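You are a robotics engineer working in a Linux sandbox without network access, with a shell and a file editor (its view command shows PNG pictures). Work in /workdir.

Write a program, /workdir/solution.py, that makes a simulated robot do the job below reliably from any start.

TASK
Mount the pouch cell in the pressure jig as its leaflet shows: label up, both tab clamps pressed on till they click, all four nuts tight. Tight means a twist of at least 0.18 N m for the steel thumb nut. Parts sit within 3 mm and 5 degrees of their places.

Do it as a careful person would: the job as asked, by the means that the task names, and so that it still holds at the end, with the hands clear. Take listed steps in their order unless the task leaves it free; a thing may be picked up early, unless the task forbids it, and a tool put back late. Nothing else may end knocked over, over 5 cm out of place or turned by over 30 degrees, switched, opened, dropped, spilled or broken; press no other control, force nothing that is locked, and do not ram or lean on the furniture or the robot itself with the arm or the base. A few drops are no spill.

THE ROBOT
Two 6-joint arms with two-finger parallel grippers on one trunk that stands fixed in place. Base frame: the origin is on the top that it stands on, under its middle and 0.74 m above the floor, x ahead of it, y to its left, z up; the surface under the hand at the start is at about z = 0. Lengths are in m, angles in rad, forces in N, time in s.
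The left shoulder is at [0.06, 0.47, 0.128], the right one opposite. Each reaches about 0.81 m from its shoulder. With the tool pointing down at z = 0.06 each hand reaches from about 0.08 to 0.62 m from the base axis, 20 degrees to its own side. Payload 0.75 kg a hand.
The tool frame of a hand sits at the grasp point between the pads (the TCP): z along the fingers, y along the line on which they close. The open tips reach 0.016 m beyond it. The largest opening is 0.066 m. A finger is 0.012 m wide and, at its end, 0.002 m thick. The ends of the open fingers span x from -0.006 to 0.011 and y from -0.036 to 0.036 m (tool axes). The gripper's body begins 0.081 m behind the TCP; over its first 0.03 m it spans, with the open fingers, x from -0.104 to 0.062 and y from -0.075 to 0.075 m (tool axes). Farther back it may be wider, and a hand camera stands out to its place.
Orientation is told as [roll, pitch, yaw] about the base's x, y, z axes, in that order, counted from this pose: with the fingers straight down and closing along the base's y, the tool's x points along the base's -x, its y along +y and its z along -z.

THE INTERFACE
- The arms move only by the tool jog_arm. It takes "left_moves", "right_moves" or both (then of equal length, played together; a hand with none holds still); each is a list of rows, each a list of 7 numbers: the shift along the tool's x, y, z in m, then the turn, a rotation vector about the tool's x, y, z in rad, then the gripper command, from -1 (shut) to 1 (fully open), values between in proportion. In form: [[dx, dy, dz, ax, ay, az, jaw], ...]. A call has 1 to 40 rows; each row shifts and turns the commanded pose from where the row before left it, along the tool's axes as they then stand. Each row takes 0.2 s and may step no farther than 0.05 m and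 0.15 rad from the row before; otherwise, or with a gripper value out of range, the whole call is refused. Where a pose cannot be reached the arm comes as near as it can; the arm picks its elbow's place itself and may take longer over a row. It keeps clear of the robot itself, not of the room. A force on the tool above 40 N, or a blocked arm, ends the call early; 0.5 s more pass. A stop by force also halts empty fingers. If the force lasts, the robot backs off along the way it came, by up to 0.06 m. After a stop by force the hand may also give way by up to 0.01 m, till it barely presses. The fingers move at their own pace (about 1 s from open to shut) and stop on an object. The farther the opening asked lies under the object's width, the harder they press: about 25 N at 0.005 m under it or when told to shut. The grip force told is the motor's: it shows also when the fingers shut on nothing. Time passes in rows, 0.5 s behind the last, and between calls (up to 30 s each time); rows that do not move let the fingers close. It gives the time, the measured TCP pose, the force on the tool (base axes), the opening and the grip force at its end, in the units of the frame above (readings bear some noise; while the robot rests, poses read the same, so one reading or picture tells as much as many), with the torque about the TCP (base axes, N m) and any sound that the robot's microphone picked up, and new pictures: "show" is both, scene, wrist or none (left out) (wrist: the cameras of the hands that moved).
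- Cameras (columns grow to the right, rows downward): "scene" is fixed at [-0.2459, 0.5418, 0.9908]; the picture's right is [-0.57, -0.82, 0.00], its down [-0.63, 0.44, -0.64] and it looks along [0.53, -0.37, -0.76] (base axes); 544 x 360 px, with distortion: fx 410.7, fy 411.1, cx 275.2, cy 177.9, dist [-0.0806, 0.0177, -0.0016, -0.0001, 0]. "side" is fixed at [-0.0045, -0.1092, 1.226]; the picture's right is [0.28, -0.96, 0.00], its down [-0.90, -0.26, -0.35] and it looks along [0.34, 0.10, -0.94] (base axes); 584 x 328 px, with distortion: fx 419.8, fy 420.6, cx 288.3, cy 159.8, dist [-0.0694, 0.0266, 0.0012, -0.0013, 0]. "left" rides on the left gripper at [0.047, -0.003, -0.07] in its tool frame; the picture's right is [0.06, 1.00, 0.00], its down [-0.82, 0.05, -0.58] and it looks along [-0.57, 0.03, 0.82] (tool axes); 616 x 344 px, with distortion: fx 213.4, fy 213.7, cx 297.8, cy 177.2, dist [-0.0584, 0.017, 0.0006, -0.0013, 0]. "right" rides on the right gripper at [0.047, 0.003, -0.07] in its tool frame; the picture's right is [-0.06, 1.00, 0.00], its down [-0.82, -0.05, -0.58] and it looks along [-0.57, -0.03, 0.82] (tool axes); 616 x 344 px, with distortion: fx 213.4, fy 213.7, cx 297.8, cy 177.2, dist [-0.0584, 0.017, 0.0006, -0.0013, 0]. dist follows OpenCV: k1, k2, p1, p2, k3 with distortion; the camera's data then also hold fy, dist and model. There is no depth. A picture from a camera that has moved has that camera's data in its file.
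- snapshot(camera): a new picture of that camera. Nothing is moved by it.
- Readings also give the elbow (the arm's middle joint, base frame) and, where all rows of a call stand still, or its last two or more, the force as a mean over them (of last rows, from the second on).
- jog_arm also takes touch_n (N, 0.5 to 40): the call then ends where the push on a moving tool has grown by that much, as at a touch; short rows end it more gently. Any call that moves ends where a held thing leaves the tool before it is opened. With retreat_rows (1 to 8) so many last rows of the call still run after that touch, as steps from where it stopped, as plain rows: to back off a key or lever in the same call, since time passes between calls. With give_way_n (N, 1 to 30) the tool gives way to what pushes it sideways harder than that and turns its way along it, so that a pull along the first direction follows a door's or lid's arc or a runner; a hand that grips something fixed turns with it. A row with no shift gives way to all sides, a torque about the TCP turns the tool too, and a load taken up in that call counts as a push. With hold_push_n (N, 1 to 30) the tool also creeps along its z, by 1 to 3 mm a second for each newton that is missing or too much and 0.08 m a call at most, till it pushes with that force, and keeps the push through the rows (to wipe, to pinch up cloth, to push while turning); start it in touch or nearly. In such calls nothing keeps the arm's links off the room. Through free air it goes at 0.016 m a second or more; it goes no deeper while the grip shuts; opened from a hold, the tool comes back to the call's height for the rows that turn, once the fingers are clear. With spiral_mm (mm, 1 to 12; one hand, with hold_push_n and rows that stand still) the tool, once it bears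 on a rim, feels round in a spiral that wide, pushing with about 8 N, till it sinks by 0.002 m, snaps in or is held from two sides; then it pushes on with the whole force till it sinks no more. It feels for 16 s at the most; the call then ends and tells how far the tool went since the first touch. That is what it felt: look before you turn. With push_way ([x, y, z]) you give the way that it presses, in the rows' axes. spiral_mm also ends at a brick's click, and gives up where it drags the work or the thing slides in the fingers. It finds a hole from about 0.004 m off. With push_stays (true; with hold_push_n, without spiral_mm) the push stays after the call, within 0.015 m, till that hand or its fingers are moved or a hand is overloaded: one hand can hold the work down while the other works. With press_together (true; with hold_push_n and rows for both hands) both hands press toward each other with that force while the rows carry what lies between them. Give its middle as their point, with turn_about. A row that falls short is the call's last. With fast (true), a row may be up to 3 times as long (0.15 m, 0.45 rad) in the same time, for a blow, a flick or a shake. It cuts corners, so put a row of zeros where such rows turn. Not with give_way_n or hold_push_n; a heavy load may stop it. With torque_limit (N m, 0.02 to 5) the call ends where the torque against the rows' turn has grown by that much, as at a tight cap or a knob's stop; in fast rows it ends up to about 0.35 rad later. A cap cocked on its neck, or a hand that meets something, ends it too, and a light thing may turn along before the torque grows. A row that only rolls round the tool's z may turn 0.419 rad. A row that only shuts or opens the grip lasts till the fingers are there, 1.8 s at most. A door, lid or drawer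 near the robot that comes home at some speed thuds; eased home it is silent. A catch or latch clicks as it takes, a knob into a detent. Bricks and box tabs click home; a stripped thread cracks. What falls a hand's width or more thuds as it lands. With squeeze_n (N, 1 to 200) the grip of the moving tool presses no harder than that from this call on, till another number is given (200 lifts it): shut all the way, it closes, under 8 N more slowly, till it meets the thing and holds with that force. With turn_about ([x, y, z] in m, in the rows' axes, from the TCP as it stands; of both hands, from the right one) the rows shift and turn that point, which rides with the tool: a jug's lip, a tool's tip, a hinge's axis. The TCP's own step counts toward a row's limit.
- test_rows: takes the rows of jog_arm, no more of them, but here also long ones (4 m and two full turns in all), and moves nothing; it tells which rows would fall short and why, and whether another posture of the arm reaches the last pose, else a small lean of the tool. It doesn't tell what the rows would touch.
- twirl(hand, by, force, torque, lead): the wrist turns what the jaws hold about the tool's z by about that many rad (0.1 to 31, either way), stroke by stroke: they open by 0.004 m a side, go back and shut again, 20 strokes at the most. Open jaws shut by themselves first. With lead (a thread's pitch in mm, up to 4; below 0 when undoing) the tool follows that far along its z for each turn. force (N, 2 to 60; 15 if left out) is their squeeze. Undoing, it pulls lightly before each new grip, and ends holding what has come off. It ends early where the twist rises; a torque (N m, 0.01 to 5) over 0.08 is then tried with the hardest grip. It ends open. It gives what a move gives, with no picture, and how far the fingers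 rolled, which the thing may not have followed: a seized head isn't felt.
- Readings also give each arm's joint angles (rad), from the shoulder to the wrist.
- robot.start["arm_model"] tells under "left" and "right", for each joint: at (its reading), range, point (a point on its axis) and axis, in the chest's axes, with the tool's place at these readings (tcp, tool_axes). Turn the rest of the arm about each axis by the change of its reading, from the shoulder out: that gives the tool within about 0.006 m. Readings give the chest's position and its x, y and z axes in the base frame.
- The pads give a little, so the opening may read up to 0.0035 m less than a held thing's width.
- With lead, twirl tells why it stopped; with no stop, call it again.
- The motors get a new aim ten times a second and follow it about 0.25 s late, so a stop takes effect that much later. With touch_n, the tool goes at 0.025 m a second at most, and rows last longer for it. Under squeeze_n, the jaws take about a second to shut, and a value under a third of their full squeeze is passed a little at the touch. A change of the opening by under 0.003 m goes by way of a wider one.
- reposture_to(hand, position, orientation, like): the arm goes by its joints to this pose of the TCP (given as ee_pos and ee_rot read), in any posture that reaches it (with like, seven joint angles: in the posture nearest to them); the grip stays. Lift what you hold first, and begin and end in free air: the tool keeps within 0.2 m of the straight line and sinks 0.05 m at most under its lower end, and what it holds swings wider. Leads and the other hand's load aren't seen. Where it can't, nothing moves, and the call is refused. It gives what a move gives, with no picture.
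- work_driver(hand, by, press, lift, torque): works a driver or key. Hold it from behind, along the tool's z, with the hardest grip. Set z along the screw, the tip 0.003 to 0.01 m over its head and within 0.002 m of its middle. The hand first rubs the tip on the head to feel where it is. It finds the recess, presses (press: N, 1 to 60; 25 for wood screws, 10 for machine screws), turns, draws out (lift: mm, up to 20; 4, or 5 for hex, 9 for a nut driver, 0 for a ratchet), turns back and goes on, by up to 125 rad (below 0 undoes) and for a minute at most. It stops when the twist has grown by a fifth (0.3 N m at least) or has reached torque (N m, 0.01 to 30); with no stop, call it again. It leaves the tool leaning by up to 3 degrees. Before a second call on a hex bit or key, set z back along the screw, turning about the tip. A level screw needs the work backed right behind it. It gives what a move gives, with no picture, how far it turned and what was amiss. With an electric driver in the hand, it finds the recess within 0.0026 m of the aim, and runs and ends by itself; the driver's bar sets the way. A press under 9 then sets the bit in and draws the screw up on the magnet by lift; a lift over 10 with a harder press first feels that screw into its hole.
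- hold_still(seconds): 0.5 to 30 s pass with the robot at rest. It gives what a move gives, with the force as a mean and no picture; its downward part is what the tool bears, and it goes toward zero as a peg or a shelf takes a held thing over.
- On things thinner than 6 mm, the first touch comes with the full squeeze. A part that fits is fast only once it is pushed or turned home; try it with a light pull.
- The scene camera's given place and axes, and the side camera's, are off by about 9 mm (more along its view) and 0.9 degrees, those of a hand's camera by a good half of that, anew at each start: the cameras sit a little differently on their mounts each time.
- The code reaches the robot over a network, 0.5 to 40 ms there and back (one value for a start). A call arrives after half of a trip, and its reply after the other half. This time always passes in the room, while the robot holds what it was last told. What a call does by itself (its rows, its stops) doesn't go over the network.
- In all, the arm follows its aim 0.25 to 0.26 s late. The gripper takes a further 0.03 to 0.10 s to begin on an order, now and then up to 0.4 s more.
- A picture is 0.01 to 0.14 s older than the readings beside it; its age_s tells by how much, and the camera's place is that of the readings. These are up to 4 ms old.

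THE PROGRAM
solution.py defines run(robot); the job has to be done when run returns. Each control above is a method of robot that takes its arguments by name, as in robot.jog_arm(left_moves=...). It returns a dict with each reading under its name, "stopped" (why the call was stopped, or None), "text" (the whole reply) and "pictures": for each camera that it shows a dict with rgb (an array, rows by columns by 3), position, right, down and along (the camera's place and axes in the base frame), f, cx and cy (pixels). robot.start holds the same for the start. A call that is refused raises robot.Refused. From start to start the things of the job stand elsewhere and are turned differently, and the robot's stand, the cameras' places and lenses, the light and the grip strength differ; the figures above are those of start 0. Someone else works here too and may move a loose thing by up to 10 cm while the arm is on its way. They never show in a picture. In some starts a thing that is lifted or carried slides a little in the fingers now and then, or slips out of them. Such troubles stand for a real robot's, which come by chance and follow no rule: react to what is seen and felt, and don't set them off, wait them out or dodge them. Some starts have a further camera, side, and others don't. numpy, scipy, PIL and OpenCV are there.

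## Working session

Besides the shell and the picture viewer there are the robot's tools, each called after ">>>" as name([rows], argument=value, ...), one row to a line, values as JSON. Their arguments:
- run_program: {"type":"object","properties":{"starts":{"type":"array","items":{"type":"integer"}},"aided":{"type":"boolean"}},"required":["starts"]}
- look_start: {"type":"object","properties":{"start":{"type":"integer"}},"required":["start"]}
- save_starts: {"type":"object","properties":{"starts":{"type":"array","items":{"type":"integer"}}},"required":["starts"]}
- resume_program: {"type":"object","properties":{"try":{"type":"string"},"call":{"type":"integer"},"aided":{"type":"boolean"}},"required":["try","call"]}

Start 0 reads:
t: 0.0
left_ee_pos: [0.3586, 0.3442, 0.3082]
left_ee_rot: [0.007, 0.012, -0.002]
left_ft_force: [0.7, 0.0, -0.5]
left_torque: [0.04, 0.04, 0.04]
left_opening: 0.066
left_gripper_force: 0.0
left_joint angles: [0.4, -0.075, 0.0, 1.389, -0.002, 1.843, 0.398]
left_elbow: [0.0939, 0.458, 0.4318]
right_ee_pos: [0.3972, -0.4708, 0.3026]
right_ee_rot: [0.002, 0.014, 0.0]
right_ft_force: [1.1, 0.2, 0.4]
right_torque: [0.01, 0.02, -0.01]
right_opening: 0.0661
right_gripper_force: 0.0
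right_joint angles: [-0.002, -0.035, 0.0, 1.363, 0.002, 1.829, -0.003]
right_elbow: [0.1089, -0.4656, 0.4285]
chest position: [0.0, -0.0001, 0.128]
chest axes: [[1.0, 0.0, 0.0], [0.0, 1.0, 0.0], [0.0, 0.0, 1.0]]
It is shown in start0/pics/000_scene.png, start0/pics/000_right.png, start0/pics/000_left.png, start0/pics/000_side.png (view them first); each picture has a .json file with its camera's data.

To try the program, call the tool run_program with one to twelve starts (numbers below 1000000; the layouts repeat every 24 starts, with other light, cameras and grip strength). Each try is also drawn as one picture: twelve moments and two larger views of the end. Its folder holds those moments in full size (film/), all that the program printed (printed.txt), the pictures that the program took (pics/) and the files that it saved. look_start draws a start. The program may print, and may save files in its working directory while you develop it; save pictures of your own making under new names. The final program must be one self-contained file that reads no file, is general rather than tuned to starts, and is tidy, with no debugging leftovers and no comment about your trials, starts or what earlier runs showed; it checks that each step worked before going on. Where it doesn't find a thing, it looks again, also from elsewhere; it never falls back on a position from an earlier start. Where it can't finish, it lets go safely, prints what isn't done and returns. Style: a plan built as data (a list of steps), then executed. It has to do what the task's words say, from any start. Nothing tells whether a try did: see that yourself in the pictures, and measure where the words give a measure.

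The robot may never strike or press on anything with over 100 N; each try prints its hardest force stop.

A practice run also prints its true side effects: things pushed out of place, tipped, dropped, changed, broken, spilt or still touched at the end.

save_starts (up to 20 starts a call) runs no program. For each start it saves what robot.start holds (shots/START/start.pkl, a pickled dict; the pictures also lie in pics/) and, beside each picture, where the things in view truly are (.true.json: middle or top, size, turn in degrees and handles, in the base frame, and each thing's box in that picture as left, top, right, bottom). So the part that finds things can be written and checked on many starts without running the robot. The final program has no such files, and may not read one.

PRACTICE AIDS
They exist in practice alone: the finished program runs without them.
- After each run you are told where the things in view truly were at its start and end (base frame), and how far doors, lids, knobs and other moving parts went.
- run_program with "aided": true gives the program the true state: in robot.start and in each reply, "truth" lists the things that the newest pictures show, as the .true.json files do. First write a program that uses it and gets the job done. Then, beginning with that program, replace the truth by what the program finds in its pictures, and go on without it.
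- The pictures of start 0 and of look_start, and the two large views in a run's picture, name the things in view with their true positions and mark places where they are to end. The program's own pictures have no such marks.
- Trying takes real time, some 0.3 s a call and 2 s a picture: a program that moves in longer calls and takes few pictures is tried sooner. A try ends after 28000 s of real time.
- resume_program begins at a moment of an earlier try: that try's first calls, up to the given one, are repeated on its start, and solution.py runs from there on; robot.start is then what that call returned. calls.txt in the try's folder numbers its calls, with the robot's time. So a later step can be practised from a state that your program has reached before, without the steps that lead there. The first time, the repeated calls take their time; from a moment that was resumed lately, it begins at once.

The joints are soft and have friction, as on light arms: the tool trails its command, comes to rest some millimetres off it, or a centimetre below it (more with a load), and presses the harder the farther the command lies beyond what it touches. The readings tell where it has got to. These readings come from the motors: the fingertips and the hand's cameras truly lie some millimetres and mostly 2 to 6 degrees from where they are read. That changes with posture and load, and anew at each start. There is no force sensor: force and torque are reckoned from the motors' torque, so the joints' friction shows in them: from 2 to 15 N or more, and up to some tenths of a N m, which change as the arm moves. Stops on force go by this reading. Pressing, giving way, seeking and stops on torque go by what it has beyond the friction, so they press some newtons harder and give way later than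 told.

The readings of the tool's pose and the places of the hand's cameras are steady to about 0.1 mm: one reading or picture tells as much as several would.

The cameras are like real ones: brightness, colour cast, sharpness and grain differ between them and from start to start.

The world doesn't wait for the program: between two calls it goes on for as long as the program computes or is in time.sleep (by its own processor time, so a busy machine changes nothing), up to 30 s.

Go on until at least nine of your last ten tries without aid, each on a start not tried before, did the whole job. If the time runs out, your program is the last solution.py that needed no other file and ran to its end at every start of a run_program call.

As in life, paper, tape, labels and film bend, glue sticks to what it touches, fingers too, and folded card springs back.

```bash
cd /workdir; ls -laR . | head -50; cat start0/pics/*.json; nproc; free -g; python3 -c "import cv2, numpy, scipy; print(cv2.__version__, numpy.__version__, scipy.__version__)"; pip list 2>/dev/null
```

```text
.:
total 16
drwxr-xr-x  4 agent agent 4096 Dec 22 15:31 .
drwxr-xr-x 22 root  root  4096 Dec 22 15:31 ..
drwxr-xr-x  2 agent agent 4096 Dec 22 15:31 pics
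drwxr-xr-x  3 agent agent 4096 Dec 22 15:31 start0

./pics:
total 8
drwxr-xr-x 2 agent agent 4096 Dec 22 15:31 .
drwxr-xr-x 4 agent agent 4096 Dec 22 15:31 ..

./start0:
total 12
drwxr-xr-x 3 agent agent 4096 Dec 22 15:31 .
drwxr-xr-x 4 agent agent 4096 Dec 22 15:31 ..
drwxr-xr-x 2 agent agent 4096 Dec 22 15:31 pics

./start0/pics:
total 1148
drwxr-xr-x 2 agent agent   4096 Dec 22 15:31 .
drwxr-xr-x 3 agent agent   4096 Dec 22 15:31 ..
-rw-r--r-- 1 agent agent    276 Jan  1  1970 000_left.json
-rw-r--r-- 1 agent agent 292270 Jan  1  1970 000_left.png
-rw-r--r-- 1 agent agent    278 Jan  1  1970 000_right.json
-rw-r--r-- 1 agent agent 245967 Jan  1  1970 000_right.png
-rw-r--r-- 1 agent agent    280 Jan  1  1970 000_scene.json
-rw-r--r-- 1 agent agent 291644 Jan  1  1970 000_scene.png
-rw-r--r-- 1 agent agent    277 Jan  1  1970 000_side.json
-rw-r--r-- 1 agent agent 310797 Jan  1  1970 000_side.png
{"position": [0.3132, 0.3407, 0.3784], "right": [-0.0585, 0.9983, 0.0065], "down": [0.8232, 0.0445, 0.5661], "along": [0.5648, 0.0385, -0.8244], "f": 213.4, "cx": 297.8, "cy": 177.2, "fy": 213.7, "dist": [-0.0584, 0.017, 0.0006, -0.0013, 0], "model": "radial", "age_s": 0.043}{"position": [0.3501, -0.467, 0.3745], "right": [0.0601, 0.9982, -0.0007], "down": [0.8241, -0.0492, 0.5644], "along": [0.5633, -0.0345, -0.8256], "f": 213.4, "cx": 297.8, "cy": 177.2, "fy": 213.7, "dist": [-0.0584, 0.017, 0.0006, -0.0013, 0], "model": "radial", "age_s": 0.019}{"position": [-0.2459, 0.5418, 0.9908], "right": [-0.5711, -0.8209, 0.0], "down": [-0.6275, 0.4365, -0.6448], "along": [0.5293, -0.3682, -0.7643], "f": 410.7, "cx": 275.2, "cy": 177.9, "fy": 411.1, "dist": [-0.0806, 0.0177, -0.0016, -0.0001, 0], "model": "radial", "age_s": 0.069}{"position": [-0.0045, -0.1092, 1.226], "right": [0.2805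, -0.9598, 0.0], "down": [-0.8981, -0.2625, -0.3528], "along": [0.3386, 0.099, -0.9357], "f": 419.8, "cx": 288.3, "cy": 159.8, "fy": 420.6, "dist": [-0.0694, 0.0266, 0.0012, -0.0013, 0], "model": "radial", "age_s": 0.077}2
               total        used        free      shared  buff/cache   available
Mem:               3           0           3           0           0           3
Swap:              0           0           0
4.12.0 2.3.5 1.16.1
```

View /workdir/start0/pics/000_scene.png

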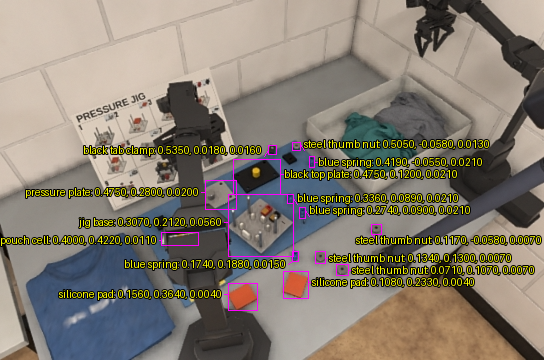

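View /workdir/start0/pics/000_side.png

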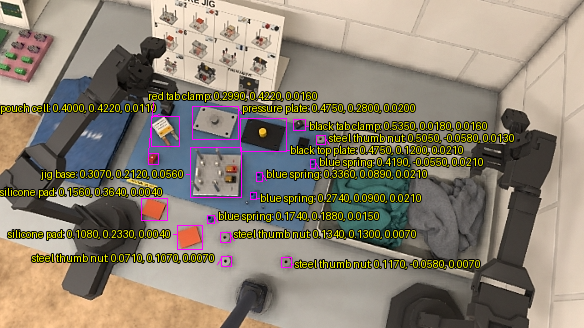

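View /workdir/start0/pics/000_left.png

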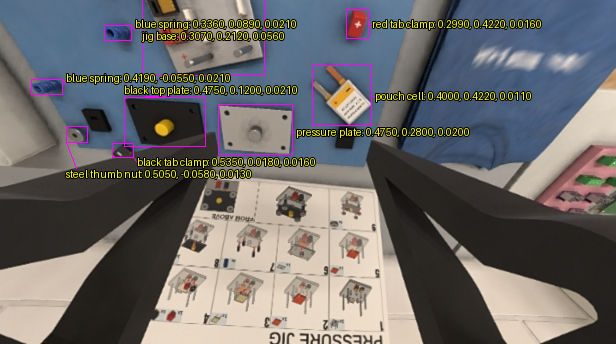

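View /workdir/start0/pics/000_right.png

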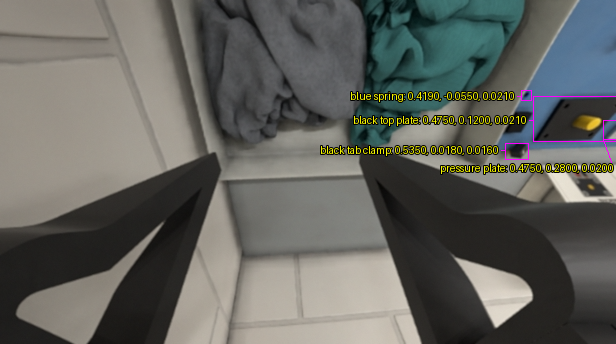

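>>> save_starts(starts=[0,1,2,3,4,5,6,7,8,9,10,11,12,13,14,15,16,17,18,19])

```text
shots/0: start.pkl, pics/000_scene.true.json, pics/000_right.true.json, pics/000_left.true.json, pics/000_side.true.json
shots/1: start.pkl, pics/000_scene.true.json, pics/000_right.true.json, pics/000_left.true.json, pics/000_side.true.json
shots/2: start.pkl, pics/000_scene.true.json, pics/000_right.true.json, pics/000_left.true.json, pics/000_side.true.json
shots/3: start.pkl, pics/000_scene.true.json, pics/000_right.true.json, pics/000_left.true.json, pics/000_side.true.json
shots/4: start.pkl, pics/000_scene.true.json, pics/000_right.true.json, pics/000_left.true.json, pics/000_side.true.json
shots/5: start.pkl, pics/000_scene.true.json, pics/000_right.true.json, pics/000_left.true.json, pics/000_side.true.json
shots/6: start.pkl, pics/000_scene.true.json, pics/000_right.true.json, pics/000_left.true.json, pics/000_side.true.json
shots/7: start.pkl, pics/000_scene.true.json, pics/000_right.true.json, pics/000_left.true.json, pics/000_side.true.json
shots/8: start.pkl, pics/000_scene.true.json, pics/000_right.true.json, pics/000_left.true.json, pics/000_side.true.json
shots/9: start.pkl, pics/000_scene.true.json, pics/000_right.true.json, pics/000_left.true.json, pics/000_side.true.json
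shots/10: start.pkl, pics/000_scene.true.json, pics/000_right.true.json, pics/000_left.true.json, pics/000_side.true.json
shots/11: start.pkl, pics/000_scene.true.json, pics/000_right.true.json, pics/000_left.true.json, pics/000_side.true.json
shots/12: start.pkl, pics/000_scene.true.json, pics/000_right.true.json, pics/000_left.true.json, pics/000_side.true.json
shots/13: start.pkl, pics/000_scene.true.json, pics/000_right.true.json, pics/000_left.true.json, pics/000_side.true.json
shots/14: start.pkl, pics/000_scene.true.json, pics/000_right.true.json, pics/000_left.true.json, pics/000_side.true.json
shots/15: start.pkl, pics/000_scene.true.json, pics/000_right.true.json, pics/000_left.true.json, pics/000_side.true.json
shots/16: start.pkl, pics/000_scene.true.json, pics/000_right.true.json, pics/000_left.true.json, pics/000_side.true.json
shots/17: start.pkl, pics/000_scene.true.json, pics/000_right.true.json, pics/000_left.true.json, pics/000_side.true.json
shots/18: start.pkl, pics/000_scene.true.json, pics/000_right.true.json, pics/000_left.true.json, pics/000_side.true.json
shots/19: start.pkl, pics/000_scene.true.json, pics/000_right.true.json, pics/000_left.true.json, pics/000_side.true.json
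```

>>> save_starts(starts=[20,21,22,23])

```text
shots/20: start.pkl, pics/000_scene.true.json, pics/000_right.true.json, pics/000_left.true.json, pics/000_side.true.json
shots/21: start.pkl, pics/000_scene.true.json, pics/000_right.true.json, pics/000_left.true.json, pics/000_side.true.json
shots/22: start.pkl, pics/000_scene.true.json, pics/000_right.true.json, pics/000_left.true.json, pics/000_side.true.json
shots/23: start.pkl, pics/000_scene.true.json, pics/000_right.true.json, pics/000_left.true.json, pics/000_side.true.json
```

```bash
cd /workdir; ls shots/0/pics; cat shots/0/pics/000_side.true.json; python3 -c "
import pickle,pprint
d=pickle.load(open('shots/0/start.pkl','rb'))
for k,v in d.items():
    if k=='pictures':
        for c,p in v.items(): print(c,{a:(b if a!='rgb' else b.shape) for a,b in p.items()})
    else: print(k,':',v)
"
```

```text
000_left.json
000_left.png
000_left.true.json
000_right.json
000_right.png
000_right.true.json
000_scene.json
000_scene.png
000_scene.true.json
000_side.json
000_side.png
000_side.true.json
{"time_s": 0.0, "things": [{"name": "jig base", "centre": [0.307, 0.212, 0.056], "size": [0.13, 0.135, 0.099], "yaw": 14.0, "tilt": 0, "foot_top_z": [0.006, 0.105], "box": [190, 147, 241, 197]}, {"name": "silicone pad", "centre": [0.108, 0.233, 0.004], "size": [0.05, 0.06, 0.008], "yaw": -144.0, "tilt": 0, "foot_top_z": [0.0, 0.008], "box": [177, 225, 202, 249]}, {"name": "silicone pad", "centre": [0.156, 0.364, 0.004], "size": [0.05, 0.06, 0.008], "yaw": -3.0, "tilt": 0, "foot_top_z": [0.0, 0.008], "box": [141, 198, 167, 220]}, {"name": "pouch cell", "centre": [0.4, 0.422, 0.011], "size": [0.05, 0.096, 0.01], "yaw": -37.0, "tilt": 0, "foot_top_z": [0.006, 0.016], "box": [151, 116, 179, 146]}, {"name": "pressure plate", "centre":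 [0.475, 0.28, 0.02], "size": [0.124, 0.084, 0.027], "yaw": -90.0, "tilt": 0, "foot_top_z": [0.006, 0.033], "box": [192, 106, 238, 139]}, {"name": "black top plate", "centre": [0.475, 0.12, 0.021], "size": [0.124, 0.084, 0.03], "yaw": -90.0, "tilt": 0, "foot_top_z": [0.006, 0.036], "box": [240, 118, 286, 151]}, {"name": "blue spring", "centre": [0.336, 0.089, 0.021], "size": [0.016, 0.016, 0.03], "yaw": -14.0, "tilt": 0, "foot_top_z": [0.006, 0.036], "box": [256, 172, 262, 181]}, {"name": "blue spring", "centre": [0.174, 0.188, 0.015], "size": [0.016, 0.016, 0.03], "yaw": -28.0, "tilt": 0, "foot_top_z": [0.0, 0.03], "box": [207, 215, 214, 223]}, {"name": "blue spring", "centre": [0.274, 0.09, 0.021], "size": [0.016, 0.016, 0.03], "yaw": -112.0, "tilt": 0, "foot_top_z": [0.006, 0.036], "box": [250, 192, 256, 199]}, {"name": "blue spring", "centre": [0.419, -0.055, 0.021], "size": [0.016, 0.016, 0.03], "yaw": -92.0, "tilt": 0, "foot_top_z": [0.006, 0.036], "box": [310, 159, 315, 168]}, {"name": "black tab clamp", "centre": [0.535, 0.018, 0.016], "size": [0.019, 0.027, 0.027], "yaw": 38.0, "tilt": 25, "foot_top_z": [-0.002, 0.034], "box": [293, 119, 305, 130]}, {"name": "red tab clamp", "centre": [0.299, 0.422, 0.016], "size": [0.019, 0.027, 0.027], "yaw": -95.0, "tilt": 25, "foot_top_z": [-0.002, 0.034], "box": [148, 153, 158, 164]}, {"name": "steel thumb nut", "centre": [0.071, 0.107, 0.007], "size": [0.028, 0.028, 0.014], "yaw": 79.0, "tilt": 0, "foot_top_z": [0.0, 0.014], "box": [221, 256, 231, 266]}, {"name": "steel thumb nut", "centre": [0.134, 0.13, 0.007], "size": [0.028, 0.028, 0.014], "yaw": 98.0, "tilt": 0, "foot_top_z": [0.0, 0.014], "box": [220, 232, 230, 242]}, {"name": "steel thumb nut", "centre": [0.117, -0.058, 0.007], "size": [0.028, 0.028, 0.014], "yaw":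 43.0, "tilt": 0, "foot_top_z": [0.0, 0.014], "box": [281, 257, 291, 267]}, {"name": "steel thumb nut", "centre": [0.505, -0.058, 0.013], "size": [0.028, 0.028, 0.014], "yaw": 144.0, "tilt": 0, "foot_top_z": [0.006, 0.02], "box": [316, 135, 325, 144]}]}stopped : None
text : t: 0.0
left_ee_pos: [0.3586, 0.3442, 0.3082]
left_ee_rot: [0.007, 0.012, -0.002]
left_ft_force: [0.7, 0.0, -0.5]
left_torque: [0.04, 0.04, 0.04]
left_opening: 0.066
left_gripper_force: 0.0
left_joint angles: [0.4, -0.075, 0.0, 1.389, -0.002, 1.843, 0.398]
left_elbow: [0.0939, 0.458, 0.4318]
right_ee_pos: [0.3972, -0.4708, 0.3026]
right_ee_rot: [0.002, 0.014, 0.0]
right_ft_force: [1.1, 0.2, 0.4]
right_torque: [0.01, 0.02, -0.01]
right_opening: 0.0661
right_gripper_force: 0.0
right_joint angles: [-0.002, -0.035, 0.0, 1.363, 0.002, 1.829, -0.003]
right_elbow: [0.1089, -0.4656, 0.4285]
chest position: [0.0, -0.0001, 0.128]
chest axes: [[1.0, 0.0, 0.0], [0.0, 1.0, 0.0], [0.0, 0.0, 1.0]]
t : 0.0
left_ee_pos : [0.3586, 0.3442, 0.3082]
left_ee_rot : [0.007, 0.012, -0.002]
left_ft_force : [0.7, 0.0, -0.5]
left_torque : [0.04, 0.04, 0.04]
left_opening : 0.066
left_gripper_force : 0.0
left_joint angles : [0.4, -0.075, 0.0, 1.389, -0.002, 1.843, 0.398]
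left_elbow : [0.0939, 0.458, 0.4318]
right_ee_pos : [0.3972, -0.4708, 0.3026]
right_ee_rot : [0.002, 0.014, 0.0]
right_ft_force : [1.1, 0.2, 0.4]
right_torque : [0.01, 0.02, -0.01]
right_opening : 0.0661
right_gripper_force : 0.0
right_joint angles : [-0.002, -0.035, 0.0, 1.363, 0.002, 1.829, -0.003]
right_elbow : [0.1089, -0.4656, 0.4285]
chest position : [0.0, -0.0001, 0.128]
chest axes : [[1.0, 0.0, 0.0], [0.0, 1.0, 0.0], [0.0, 0.0, 1.0]]
scene {'position': array([-0.2459,  0.5418,  0.9908]), 'right': array([-0.5711, -0.8209,  0.    ]), 'down': array([-0.6275,  0.4365, -0.6448]), 'along': array([ 0.5293, -0.3682, -0.7643]), 'f': 410.7, 'cx': 275.2, 'cy': 177.9, 'fy': 411.1, 'dist': array([-0.0806,  0.0177, -0.0016, -0.0001,  0.    ]), 'model': 'radial', 'age_s': 0.069, 'rgb': (360, 544, 3)}
right {'position': array([ 0.3501, -0.467 ,  0.3745]), 'right': array([ 6.010e-02,  9.982e-01, -7.000e-04]), 'down': array([ 0.8241, -0.0492,  0.5644]), 'along': array([ 0.5633, -0.0345, -0.8256]), 'f': 213.4, 'cx': 297.8, 'cy': 177.2, 'fy': 213.7, 'dist': array([-0.0584,  0.017 ,  0.0006, -0.0013,  0.    ]), 'model': 'radial', 'age_s': 0.019, 'rgb': (344, 616, 3)}
left {'position': array([0.3132, 0.3407, 0.3784]), 'right': array([-0.0585,  0.9983,  0.0065]), 'down': array([0.8232, 0.0445, 0.5661]), 'along': array([ 0.5648,  0.0385, -0.8244]), 'f': 213.4, 'cx': 297.8, 'cy': 177.2, 'fy': 213.7, 'dist': array([-0.0584,  0.017 ,  0.0006, -0.0013,  0.    ]), 'model': 'radial', 'age_s': 0.043, 'rgb': (344, 616, 3)}
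side {'position': array([-0.0045, -0.1092,  1.226 ]), 'right': array([ 0.2805, -0.9598,  0.    ]), 'down': array([-0.8981, -0.2625, -0.3528]), 'along': array([ 0.3386,  0.099 , -0.9357]), 'f': 419.8, 'cx': 288.3, 'cy': 159.8, 'fy': 420.6, 'dist': array([-0.0694,  0.0266,  0.0012, -0.0013,  0.    ]), 'model': 'radial', 'age_s': 0.077, 'rgb': (328, 584, 3)}
arm_model : {'left': {'at': [0.39968, -0.07592, 0.0, 1.38928, -0.0014, 1.84237, 0.39741], 'range': [[-3.05433, 3.05433], [-1.81514, 1.22173], [0.0, 0.0], [0.03491, 3.10669], [-3.05433, 3.05433], [-1.8326, 2.19911], [-3.05433, 3.05433]], 'point': [[0.06, 0.47, -0.048], [0.06, 0.47, 0.0], [0.06, 0.47, 0.0], [0.0938, 0.4557, 0.3037], [0.2719, 0.3805, 0.3546], [0.361, 0.3428, 0.38], [0.3597, 0.3436, 0.2753]], 'axis': [[0.0, 0.0, -1.0], [0.3891, 0.9212, 0.0], [0.0, 0.0, 0.0], [0.3891, 0.9212, 0.0], [-0.8909, 0.3763, -0.2545], [0.3888, 0.9213, 0.0013], [0.0126, -0.0067, 0.9999]], 'slides': [False, False, False, False, False, False, False], 'tcp': [0.3586, 0.3442, 0.1803], 'tool_axes': [[-0.9999, 0.0011, 0.0119], [0.0011, 1.0, 0.0067], [-0.0119, 0.0067, -0.9999]]}, 'right': {'at': [-0.00244, -0.03543, 0.0, 1.36258, 0.00105, 1.82893, -0.00314], 'range': [[-3.05433, 3.05433], [-1.81514, 1.22173], [0.0, 0.0], [0.03491, 3.10669], [-3.05433, 3.05433], [-1.8326, 2.19911], [-3.05433, 3.05433]], 'point': [[0.06, -0.47, -0.048], [0.06, -0.47, 0.0], [0.06, -0.47, 0.0], [0.1089, -0.4701, 0.302], [0.3029, -0.4706, 0.3502], [0.4, -0.4708, 0.3744], [0.3985, -0.4707, 0.2696]], 'axis': [[0.0, 0.0, 1.0], [0.0024, 1.0, 0.0], [0.0, 0.0, 0.0], [0.0024, 1.0, 0.0], [0.9704, -0.0023, 0.2414], [0.0021, 1.0, 0.001], [-0.0143, 0.0011, -0.9999]], 'slides': [False, False, False, False, False, False, False], 'tcp': [0.3972, -0.4706, 0.1746], 'tool_axes':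 [[-0.9999, -0.0002, 0.0135], [-0.0002, 1.0, 0.0011], [-0.0135, 0.0011, -0.9999]]}}
```

```bash
cd /workdir; mkdir -p v; cat > mont.py <<'E'
import sys,cv2,numpy as np
def mont(files,out,cols=3,scale=1.0,label=True):
    ims=[cv2.imread(f) if isinstance(f,str) else f for f in files]
    ims=[cv2.resize(i,None,fx=scale,fy=scale,interpolation=cv2.INTER_CUBIC) for i in ims]
    h=max(i.shape[0] for i in ims);w=max(i.shape[1] for i in ims)
    rows=(len(ims)+cols-1)//cols
    M=np.zeros((rows*h,cols*w,3),np.uint8)
    for k,i in enumerate(ims):
        r,c=divmod(k,cols);M[r*h:r*h+i.shape[0],c*w:c*w+i.shape[1]]=i
        if label and isinstance(files[k],str): cv2.putText(M,files[k][-28:],(c*w+3,r*h+12),0,0.4,(0,255,255),1)
    cv2.imwrite(out,M)
if __name__=='__main__':
    mont(sys.argv[4:],sys.argv[1],int(sys.argv[2]),float(sys.argv[3]))
E
python3 mont.py v/a.png 3 1.1 $(for i in $(seq 0 11); do echo shots/$i/pics/000_side.png; done)
python3 mont.py v/b.png 3 1.1 $(for i in $(seq 12 23); do echo shots/$i/pics/000_side.png; done)
python3 mont.py v/c.png 1 3 shots/0/pics/000_left.png
python3 - <<'E'
import json,glob,pickle
for s in range(24):
    T={}
    for f in glob.glob(f'shots/{s}/pics/*.true.json'):
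        for t in json.load(open(f))['things']:
            T[(t['name'],tuple(t['centre']))]=t
    d=pickle.load(open(f'shots/{s}/start.pkl','rb'))
    print(s,len(T),d['left_ee_pos'],d['right_ee_pos'])
    print('   ',' '.join(f"{k[0].split()[0][:3]}{k[0].split()[-1][:2]}({k[1][0]*100:.0f},{k[1][1]*100:.0f}"+(f",{t['yaw']:.0f}" if 'spr' not in k[0] and 'nut' not in k[0] else '')+(f",T{t['tilt']}" if t['tilt'] else '')+")" for k,t in sorted(T.items())))
E
```

```text
0 16 [0.3586, 0.3442, 0.3082] [0.3972, -0.4708, 0.3026]
    blacl(54,2,38,T25) blapl(48,12,-90) blusp(17,19) blusp(27,9) blusp(34,9) blusp(42,-6) jigba(31,21,14) pouce(40,42,-37) prepl(48,28,-90) redcl(30,42,-95,T25) silpa(11,23,-144) silpa(16,36,-3) stenu(7,11) stenu(12,-6) stenu(13,13) stenu(50,-6)
1 16 [0.2648, 0.3243, 0.3567] [0.3953, -0.4696, 0.2032]
    blacl(34,8,-162,T25) blapl(48,12,-90) blusp(16,-14) blusp(22,-5) blusp(26,-3) blusp(44,-4) jigba(23,23,-142) pouce(49,36,-71) prepl(44,24,176) redcl(34,46,29,T25) silpa(24,37,-90) silpa(25,46,-172) stenu(35,36) stenu(39,8) stenu(40,2) stenu(53,-6)
2 16 [0.2733, 0.317, 0.3505] [0.395, -0.4709, 0.2031]
    blacl(33,8,-124,T25) blapl(49,10,2) blusp(13,31) blusp(27,11) blusp(29,37) blusp(31,30) jigba(30,21,-90) pouce(41,41,11) prepl(48,24,73) redcl(24,30,-62,T25) silpa(12,13,-18) silpa(28,47,69) stenu(16,21) stenu(20,2,T38) stenu(40,-3) stenu(56,-7)
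3 16 [0.3794, 0.4411, 0.3032] [0.397, -0.4699, 0.2987]
    blacl(41,10,-142,T25) blapl(48,12,-90) blusp(11,-2) blusp(22,6) blusp(28,-8) blusp(48,-9) jigba(29,20,-180) pouce(37,35,-2) prepl(48,28,-90) redcl(56,17,168,T25) silpa(24,36,-11) silpa(24,45,-54) stenu(4,8) stenu(12,20) stenu(18,23) stenu(38,-3)
4 16 [0.2689, 0.3758, 0.3068] [0.397, -0.4708, 0.3002]
    blacl(51,-10,154,T90) blapl(48,8,-179) blusp(11,31) blusp(18,7) blusp(36,-4) blusp(42,-1) jigba(30,21,167) pouce(37,43,-119) prepl(48,28,-90) redcl(53,45,149,T25) silpa(13,18,170) silpa(27,44,-90) stenu(20,-1,T32) stenu(27,-3) stenu(27,6) stenu(36,8)
5 16 [0.2708, 0.2276, 0.331] [0.3953, -0.4695, 0.2037]
    blacl(19,12,81,T90) blapl(48,12,-90) blusp(13,17) blusp(22,-9) blusp(28,-6) blusp(41,12) jigba(30,21,-90) pouce(39,45,65) prepl(46,27,-169) redcl(50,42,-76,T25) silpa(14,35,-4) silpa(27,44,-90) stenu(17,18) stenu(30,31) stenu(36,-4) stenu(55,-4)
6 16 [0.2839, 0.3903, 0.2674] [0.3965, -0.4695, 0.2605]
    blacl(63,-3,57,T25) blapl(48,12,-90) blusp(17,19) blusp(21,-10,T90) blusp(24,34) blusp(50,-8) jigba(27,17,-90) pouce(35,35,180) prepl(48,28,-90) redcl(55,36,-154,T25) silpa(19,36,171,T7) silpa(25,44,175) stenu(9,24) stenu(12,5) stenu(37,-7) stenu(40,24)
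7 16 [0.3061, 0.2854, 0.3223] [0.3957, -0.4694, 0.2037]
    blacl(40,-9,111,T25) blapl(49,15,45) blusp(19,-4) blusp(20,14) blusp(22,8) blusp(31,-7) jigba(30,21,-90) pouce(12,24,-87) prepl(46,31,-6) redcl(49,40,-78,T25) silpa(26,32,89) silpa(36,43,-41) stenu(8,1) stenu(27,4) stenu(30,12) stenu(40,2)
8 16 [0.3549, 0.271, 0.2719] [0.3962, -0.4707, 0.2659]
    blacl(22,-4,13,T25) blapl(48,12,-90) blusp(24,30) blusp(31,6) blusp(41,20) blusp(56,-7) jigba(20,20,-3,T3) pouce(38,46,86) prepl(46,32,92) redcl(50,42,147,T25) silpa(10,34,-156) silpa(36,32,154) stenu(19,6) stenu(30,2) stenu(38,11) stenu(51,-7)
9 16 [0.2908, 0.2014, 0.3018] [0.3969, -0.4709, 0.2963]
    blacl(21,-3,-66,T9) blapl(48,12,-90) blusp(16,11) blusp(41,-10,T90) blusp(54,-6) blusp(56,18,T90) jigba(30,21,-90) pouce(18,21,4) prepl(49,34,88) redcl(39,38,-68,T25) silpa(19,43,-172,T7) silpa(31,44,99) stenu(19,32) stenu(27,-7) stenu(41,-0) stenu(53,2)
10 16 [0.2903, 0.3015, 0.3116] [0.3954, -0.4705, 0.2036]
    blacl(40,8,-91,T25) blapl(48,12,-90) blusp(19,3) blusp(29,-10,T90) blusp(30,12) blusp(40,-5) jigba(30,21,-90) pouce(36,41,-49) prepl(47,25,-15) redcl(51,34,85,T25) silpa(13,32,163) silpa(26,39,-156) stenu(16,12) stenu(29,0) stenu(34,32) stenu(35,6)
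11 16 [0.3437, 0.3811, 0.3308] [0.3957, -0.4706, 0.2031]
    blacl(48,3,-44,T25) blapl(48,12,-90) blusp(19,2) blusp(26,-1) blusp(36,-5) blusp(43,1) jigba(30,20,96) pouce(38,46,-105) prepl(49,27,51) redcl(36,33,-161,T25) silpa(19,42,-162,T6) silpa(30,7,3) stenu(14,11) stenu(37,-1) stenu(50,-7) stenu(53,-2)
12 16 [0.3271, 0.4502, 0.2621] [0.3962, -0.4695, 0.2566]
    blacl(34,-7,47,T25) blapl(48,12,-90) blusp(26,35) blusp(39,-1) blusp(40,-8) blusp(53,-7) jigba(35,23,8) pouce(12,34,16) prepl(37,39,-108) redcl(51,38,64,T25) silpa(13,22,117) silpa(21,43,5) stenu(15,10) stenu(26,-7) stenu(32,10) stenu(44,1)
13 16 [0.2826, 0.3085, 0.3057] [0.3975, -0.4701, 0.3003]
    blacl(53,0,103,T25) blapl(48,12,-90) blusp(16,6) blusp(32,32) blusp(38,5) blusp(40,14) jigba(18,20,-34,T2) pouce(44,39,-92) prepl(48,28,-90) redcl(19,48,55,T25) silpa(24,36,-180) silpa(27,44,-90) stenu(31,-8,T37) stenu(32,13) stenu(40,33) stenu(48,-5)
14 16 [0.2924, 0.2995, 0.2929] [0.3969, -0.4699, 0.2876]
    blacl(52,-9,153,T90) blapl(48,12,-90) blusp(19,-0,T90) blusp(35,12) blusp(38,-4) blusp(40,2) jigba(32,24,-92) pouce(27,44,-103) prepl(49,36,-71) redcl(50,47,17,T26) silpa(6,30,47) silpa(16,18,-129) stenu(19,-7) stenu(31,7) stenu(42,-6) stenu(52,-0)
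15 16 [0.293, 0.4447, 0.2634] [0.3964, -0.4695, 0.2578]
    blacl(29,-10,-156,T90) blapl(48,12,-90) blusp(11,15) blusp(18,26) blusp(20,36) blusp(35,-6) jigba(30,21,-90) pouce(38,40,-90) prepl(44,27,95) redcl(40,48,48,T25) silpa(31,6,-91) silpa(53,38,-95) stenu(16,4) stenu(23,-4) stenu(47,-4) stenu(47,3)
16 16 [0.3076, 0.2837, 0.2849] [0.3967, -0.4704, 0.279]
    blacl(44,-8,161,T41) blapl(49,14,-7) blusp(11,7) blusp(22,4) blusp(44,-2) blusp(48,-10,T90) jigba(30,21,-90) pouce(38,40,-90) prepl(48,29,-18) redcl(28,38,132,T25) silpa(14,21,24) silpa(15,29,87) stenu(8,-5) stenu(11,13) stenu(28,5) stenu(55,0,T26)
17 16 [0.3529, 0.4033, 0.3097] [0.397, -0.47, 0.3037]
    blacl(32,-9,-77,T90) blapl(45,12,-148) blusp(19,6) blusp(33,34) blusp(36,-10,T90) blusp(43,-5) jigba(28,23,-79) pouce(38,40,-90) prepl(48,28,-90) redcl(28,35,43,T25) silpa(19,37,-20,T6) silpa(23,46,114) stenu(20,12,T7) stenu(31,10) stenu(32,5) stenu(41,0)
18 16 [0.2836, 0.4114, 0.3555] [0.3953, -0.4707, 0.203]
    blacl(26,12,-37,T25) blapl(48,7,102) blusp(14,7) blusp(18,11) blusp(19,-7) blusp(39,10) jigba(30,21,-90) pouce(35,37,13) prepl(50,35,-111) redcl(20,30,177,T25) silpa(19,41,-91,T7) silpa(27,45,-2) stenu(19,35) stenu(24,-6) stenu(29,5) stenu(38,-6)
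19 16 [0.2825, 0.3912, 0.2768] [0.3967, -0.4696, 0.2717]
    blacl(53,-4,-2,T25) blapl(48,12,-90) blusp(17,26) blusp(31,30) blusp(31,5) blusp(40,2) jigba(30,21,87) pouce(35,38,-179) prepl(47,24,-178) redcl(16,38,75,T25) silpa(42,46,91) silpa(46,35,78) stenu(14,13) stenu(20,30) stenu(32,10) stenu(43,-6)
20 16 [0.3459, 0.3371, 0.2747] [0.3964, -0.4693, 0.2692]
    blacl(40,7,172,T25) blapl(48,12,-90) blusp(23,4) blusp(34,-9) blusp(45,-4) blusp(55,-8) jigba(15,18,7,T3) pouce(33,46,-84) prepl(48,28,-90) redcl(39,21,174,T25) silpa(21,44,133) silpa(25,33,84) stenu(4,8) stenu(28,-4) stenu(36,32) stenu(55,-3,T7)
21 16 [0.3103, 0.2807, 0.3048] [0.3973, -0.4693, 0.2988]
    blacl(55,-6,0,T95) blapl(50,10,1) blusp(19,-1,T90) blusp(33,-4) blusp(36,11) blusp(39,7) jigba(20,20,-12,T3) pouce(38,40,-90) prepl(43,28,74) redcl(52,47,81,T25) silpa(24,34,119) silpa(40,48,96) stenu(13,7) stenu(43,-1) stenu(43,-6) stenu(53,0)
22 16 [0.3034, 0.1816, 0.2462] [0.3961, -0.4709, 0.2415]
    blacl(14,2,92,T25) blapl(48,12,-90) blusp(19,-8) blusp(25,-5) blusp(33,-5) blusp(38,-10,T90) jigba(21,18,97,T3) pouce(21,44,58,T6) prepl(48,28,-90) redcl(40,35,-90,T25) silpa(18,34,126,T5) silpa(27,35,-90) stenu(40,12) stenu(42,-5) stenu(49,-6) stenu(55,-8,T25)
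23 16 [0.3574, 0.4183, 0.2709] [0.3964, -0.4708, 0.2648]
    blacl(33,7,99,T25) blapl(32,-3,-177) blusp(11,-6) blusp(17,15) blusp(23,31) blusp(34,12) jigba(30,21,-90) pouce(29,44,-177) prepl(48,28,-90) redcl(57,18,-9,T90) silpa(21,44,-160,T10) silpa(40,41,77) stenu(17,25) stenu(22,10) stenu(35,31) stenu(42,1)
```

View /workdir/v/a.png

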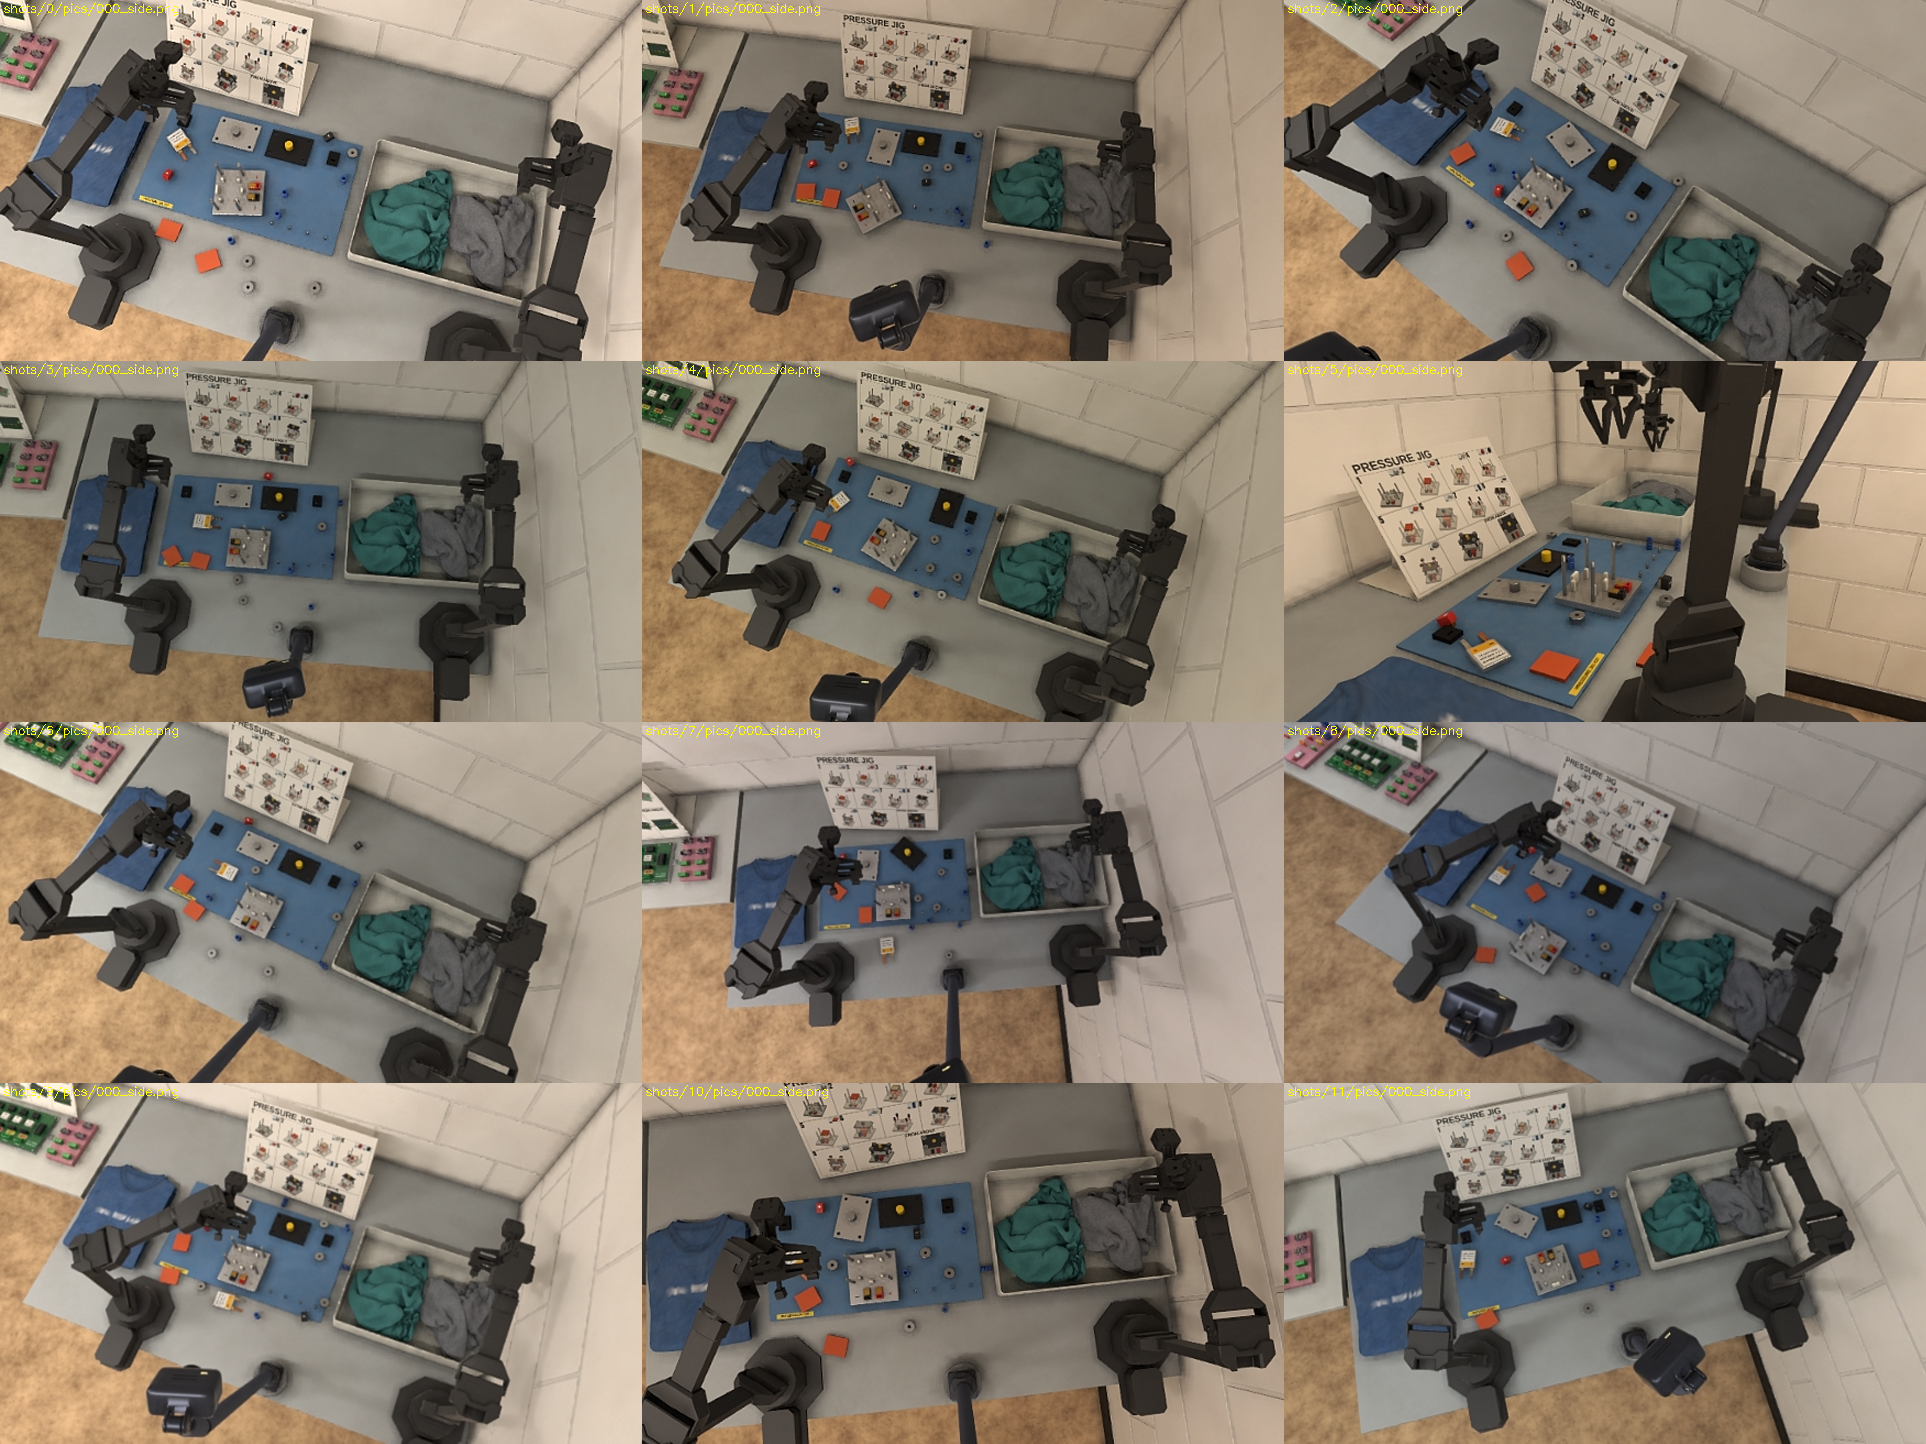

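View /workdir/v/c.png

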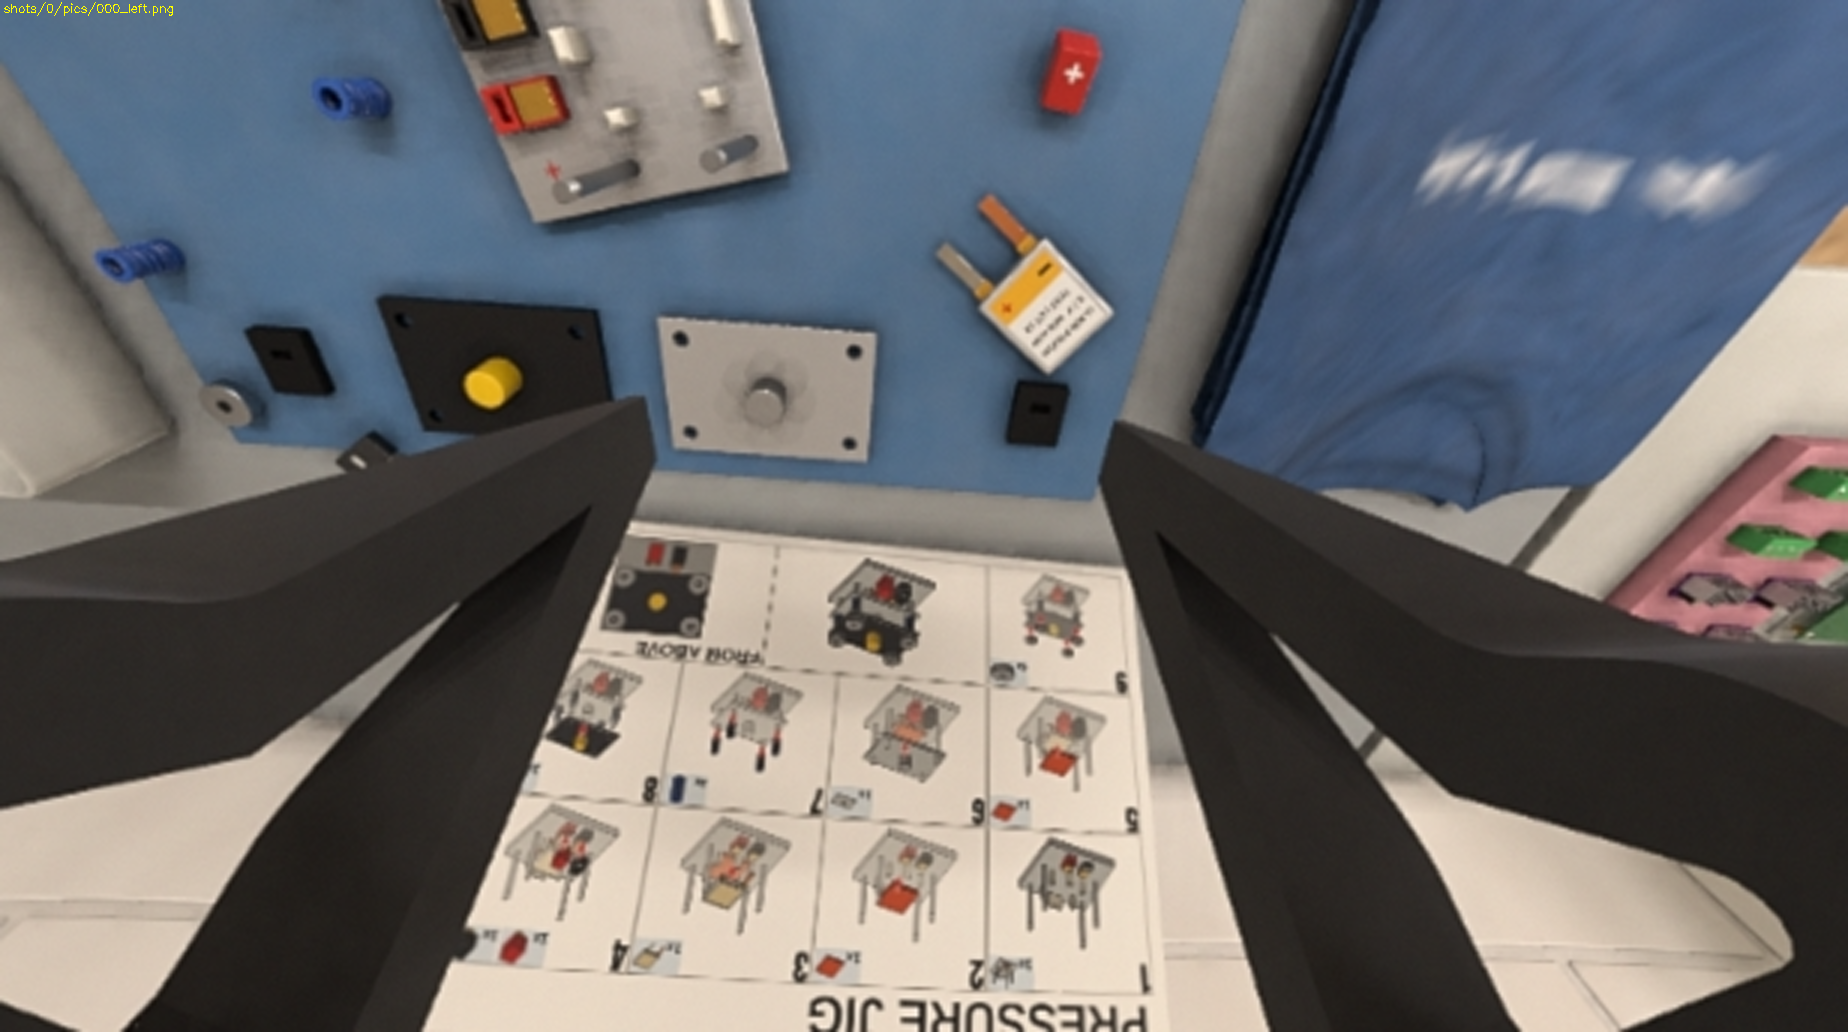

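```bash
cd /workdir; cat > solution.py <<'E'
import numpy as np, pickle, time, os
from scipy.spatial.transform import Rotation as Rot
R0=np.diag([-1.,1,-1])
def pose(r,h):
    return np.array(r[h+'_ee_pos']), Rot.from_euler('xyz',r[h+'_ee_rot']).as_matrix()@R0
def run(robot):
    print(os.getcwd(), os.listdir('.'), os.cpu_count())
    r=robot.start
    def show(r,tag):
        print(tag,r['t'],r['left_ee_pos'],r['left_ee_rot'],r['left_ft_force'],r['left_torque'],r['left_opening'],r['left_gripper_force'],r['stopped'],round(time.time()%1000,1))
    show(r,'start')
    for i in range(3):
        r=robot.jog_arm(left_moves=[[0,0,0,0,0,0,1]]);show(r,'zero')
    print(r['text']); print(r.keys())
    for i in range(8):
        r=robot.jog_arm(left_moves=[[0.001,0,0,0,0,0,1]]);show(r,'x+1')
    for i in range(8):
        r=robot.jog_arm(left_moves=[[-0.001,0,0,0,0,0,1]]);show(r,'x-1')
    for i in range(8):
        r=robot.jog_arm(left_moves=[[0,0.001,0,0,0,0,1]]);show(r,'y+1')
    for i in range(8):
        r=robot.jog_arm(left_moves=[[0,-0.001,0,0,0,0,1]]);show(r,'y-1')
    for i in range(8):
        r=robot.jog_arm(left_moves=[[0,0,0.001,0,0,0,1]]);show(r,'z+1')
    for i in range(8):
        r=robot.jog_arm(left_moves=[[0,0,-0.001,0,0,0,1]]);show(r,'z-1')
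    r=robot.jog_arm(left_moves=[[0.01,-0.025,0.03,0,0,0,1]]*5,show='wrist');show(r,'big')
    print(r['text'])
    r=robot.hold_still(seconds=2);show(r,'still')
    r=robot.hold_still(seconds=20);show(r,'still')
    r=robot.snapshot(camera='left');print(r['text'],r.keys(),time.time()%1000)
    for j in (0.5,0,-0.5,-1):
        r=robot.jog_arm(left_moves=[[0,0,0,0,0,0,j]]*3,show='wrist');show(r,'jaw')
    r=robot.test_rows(left_moves=[[-0.4,0,0,0,0,0,1]]);print(r)
    r=robot.test_rows(left_moves=[[0,0,0,0,0,3,1]]);print(r)
    r=robot.test_rows(left_moves=[[0,0,0,0,0,-3,1]]);print(r)
E
```

```text
(no output)
```

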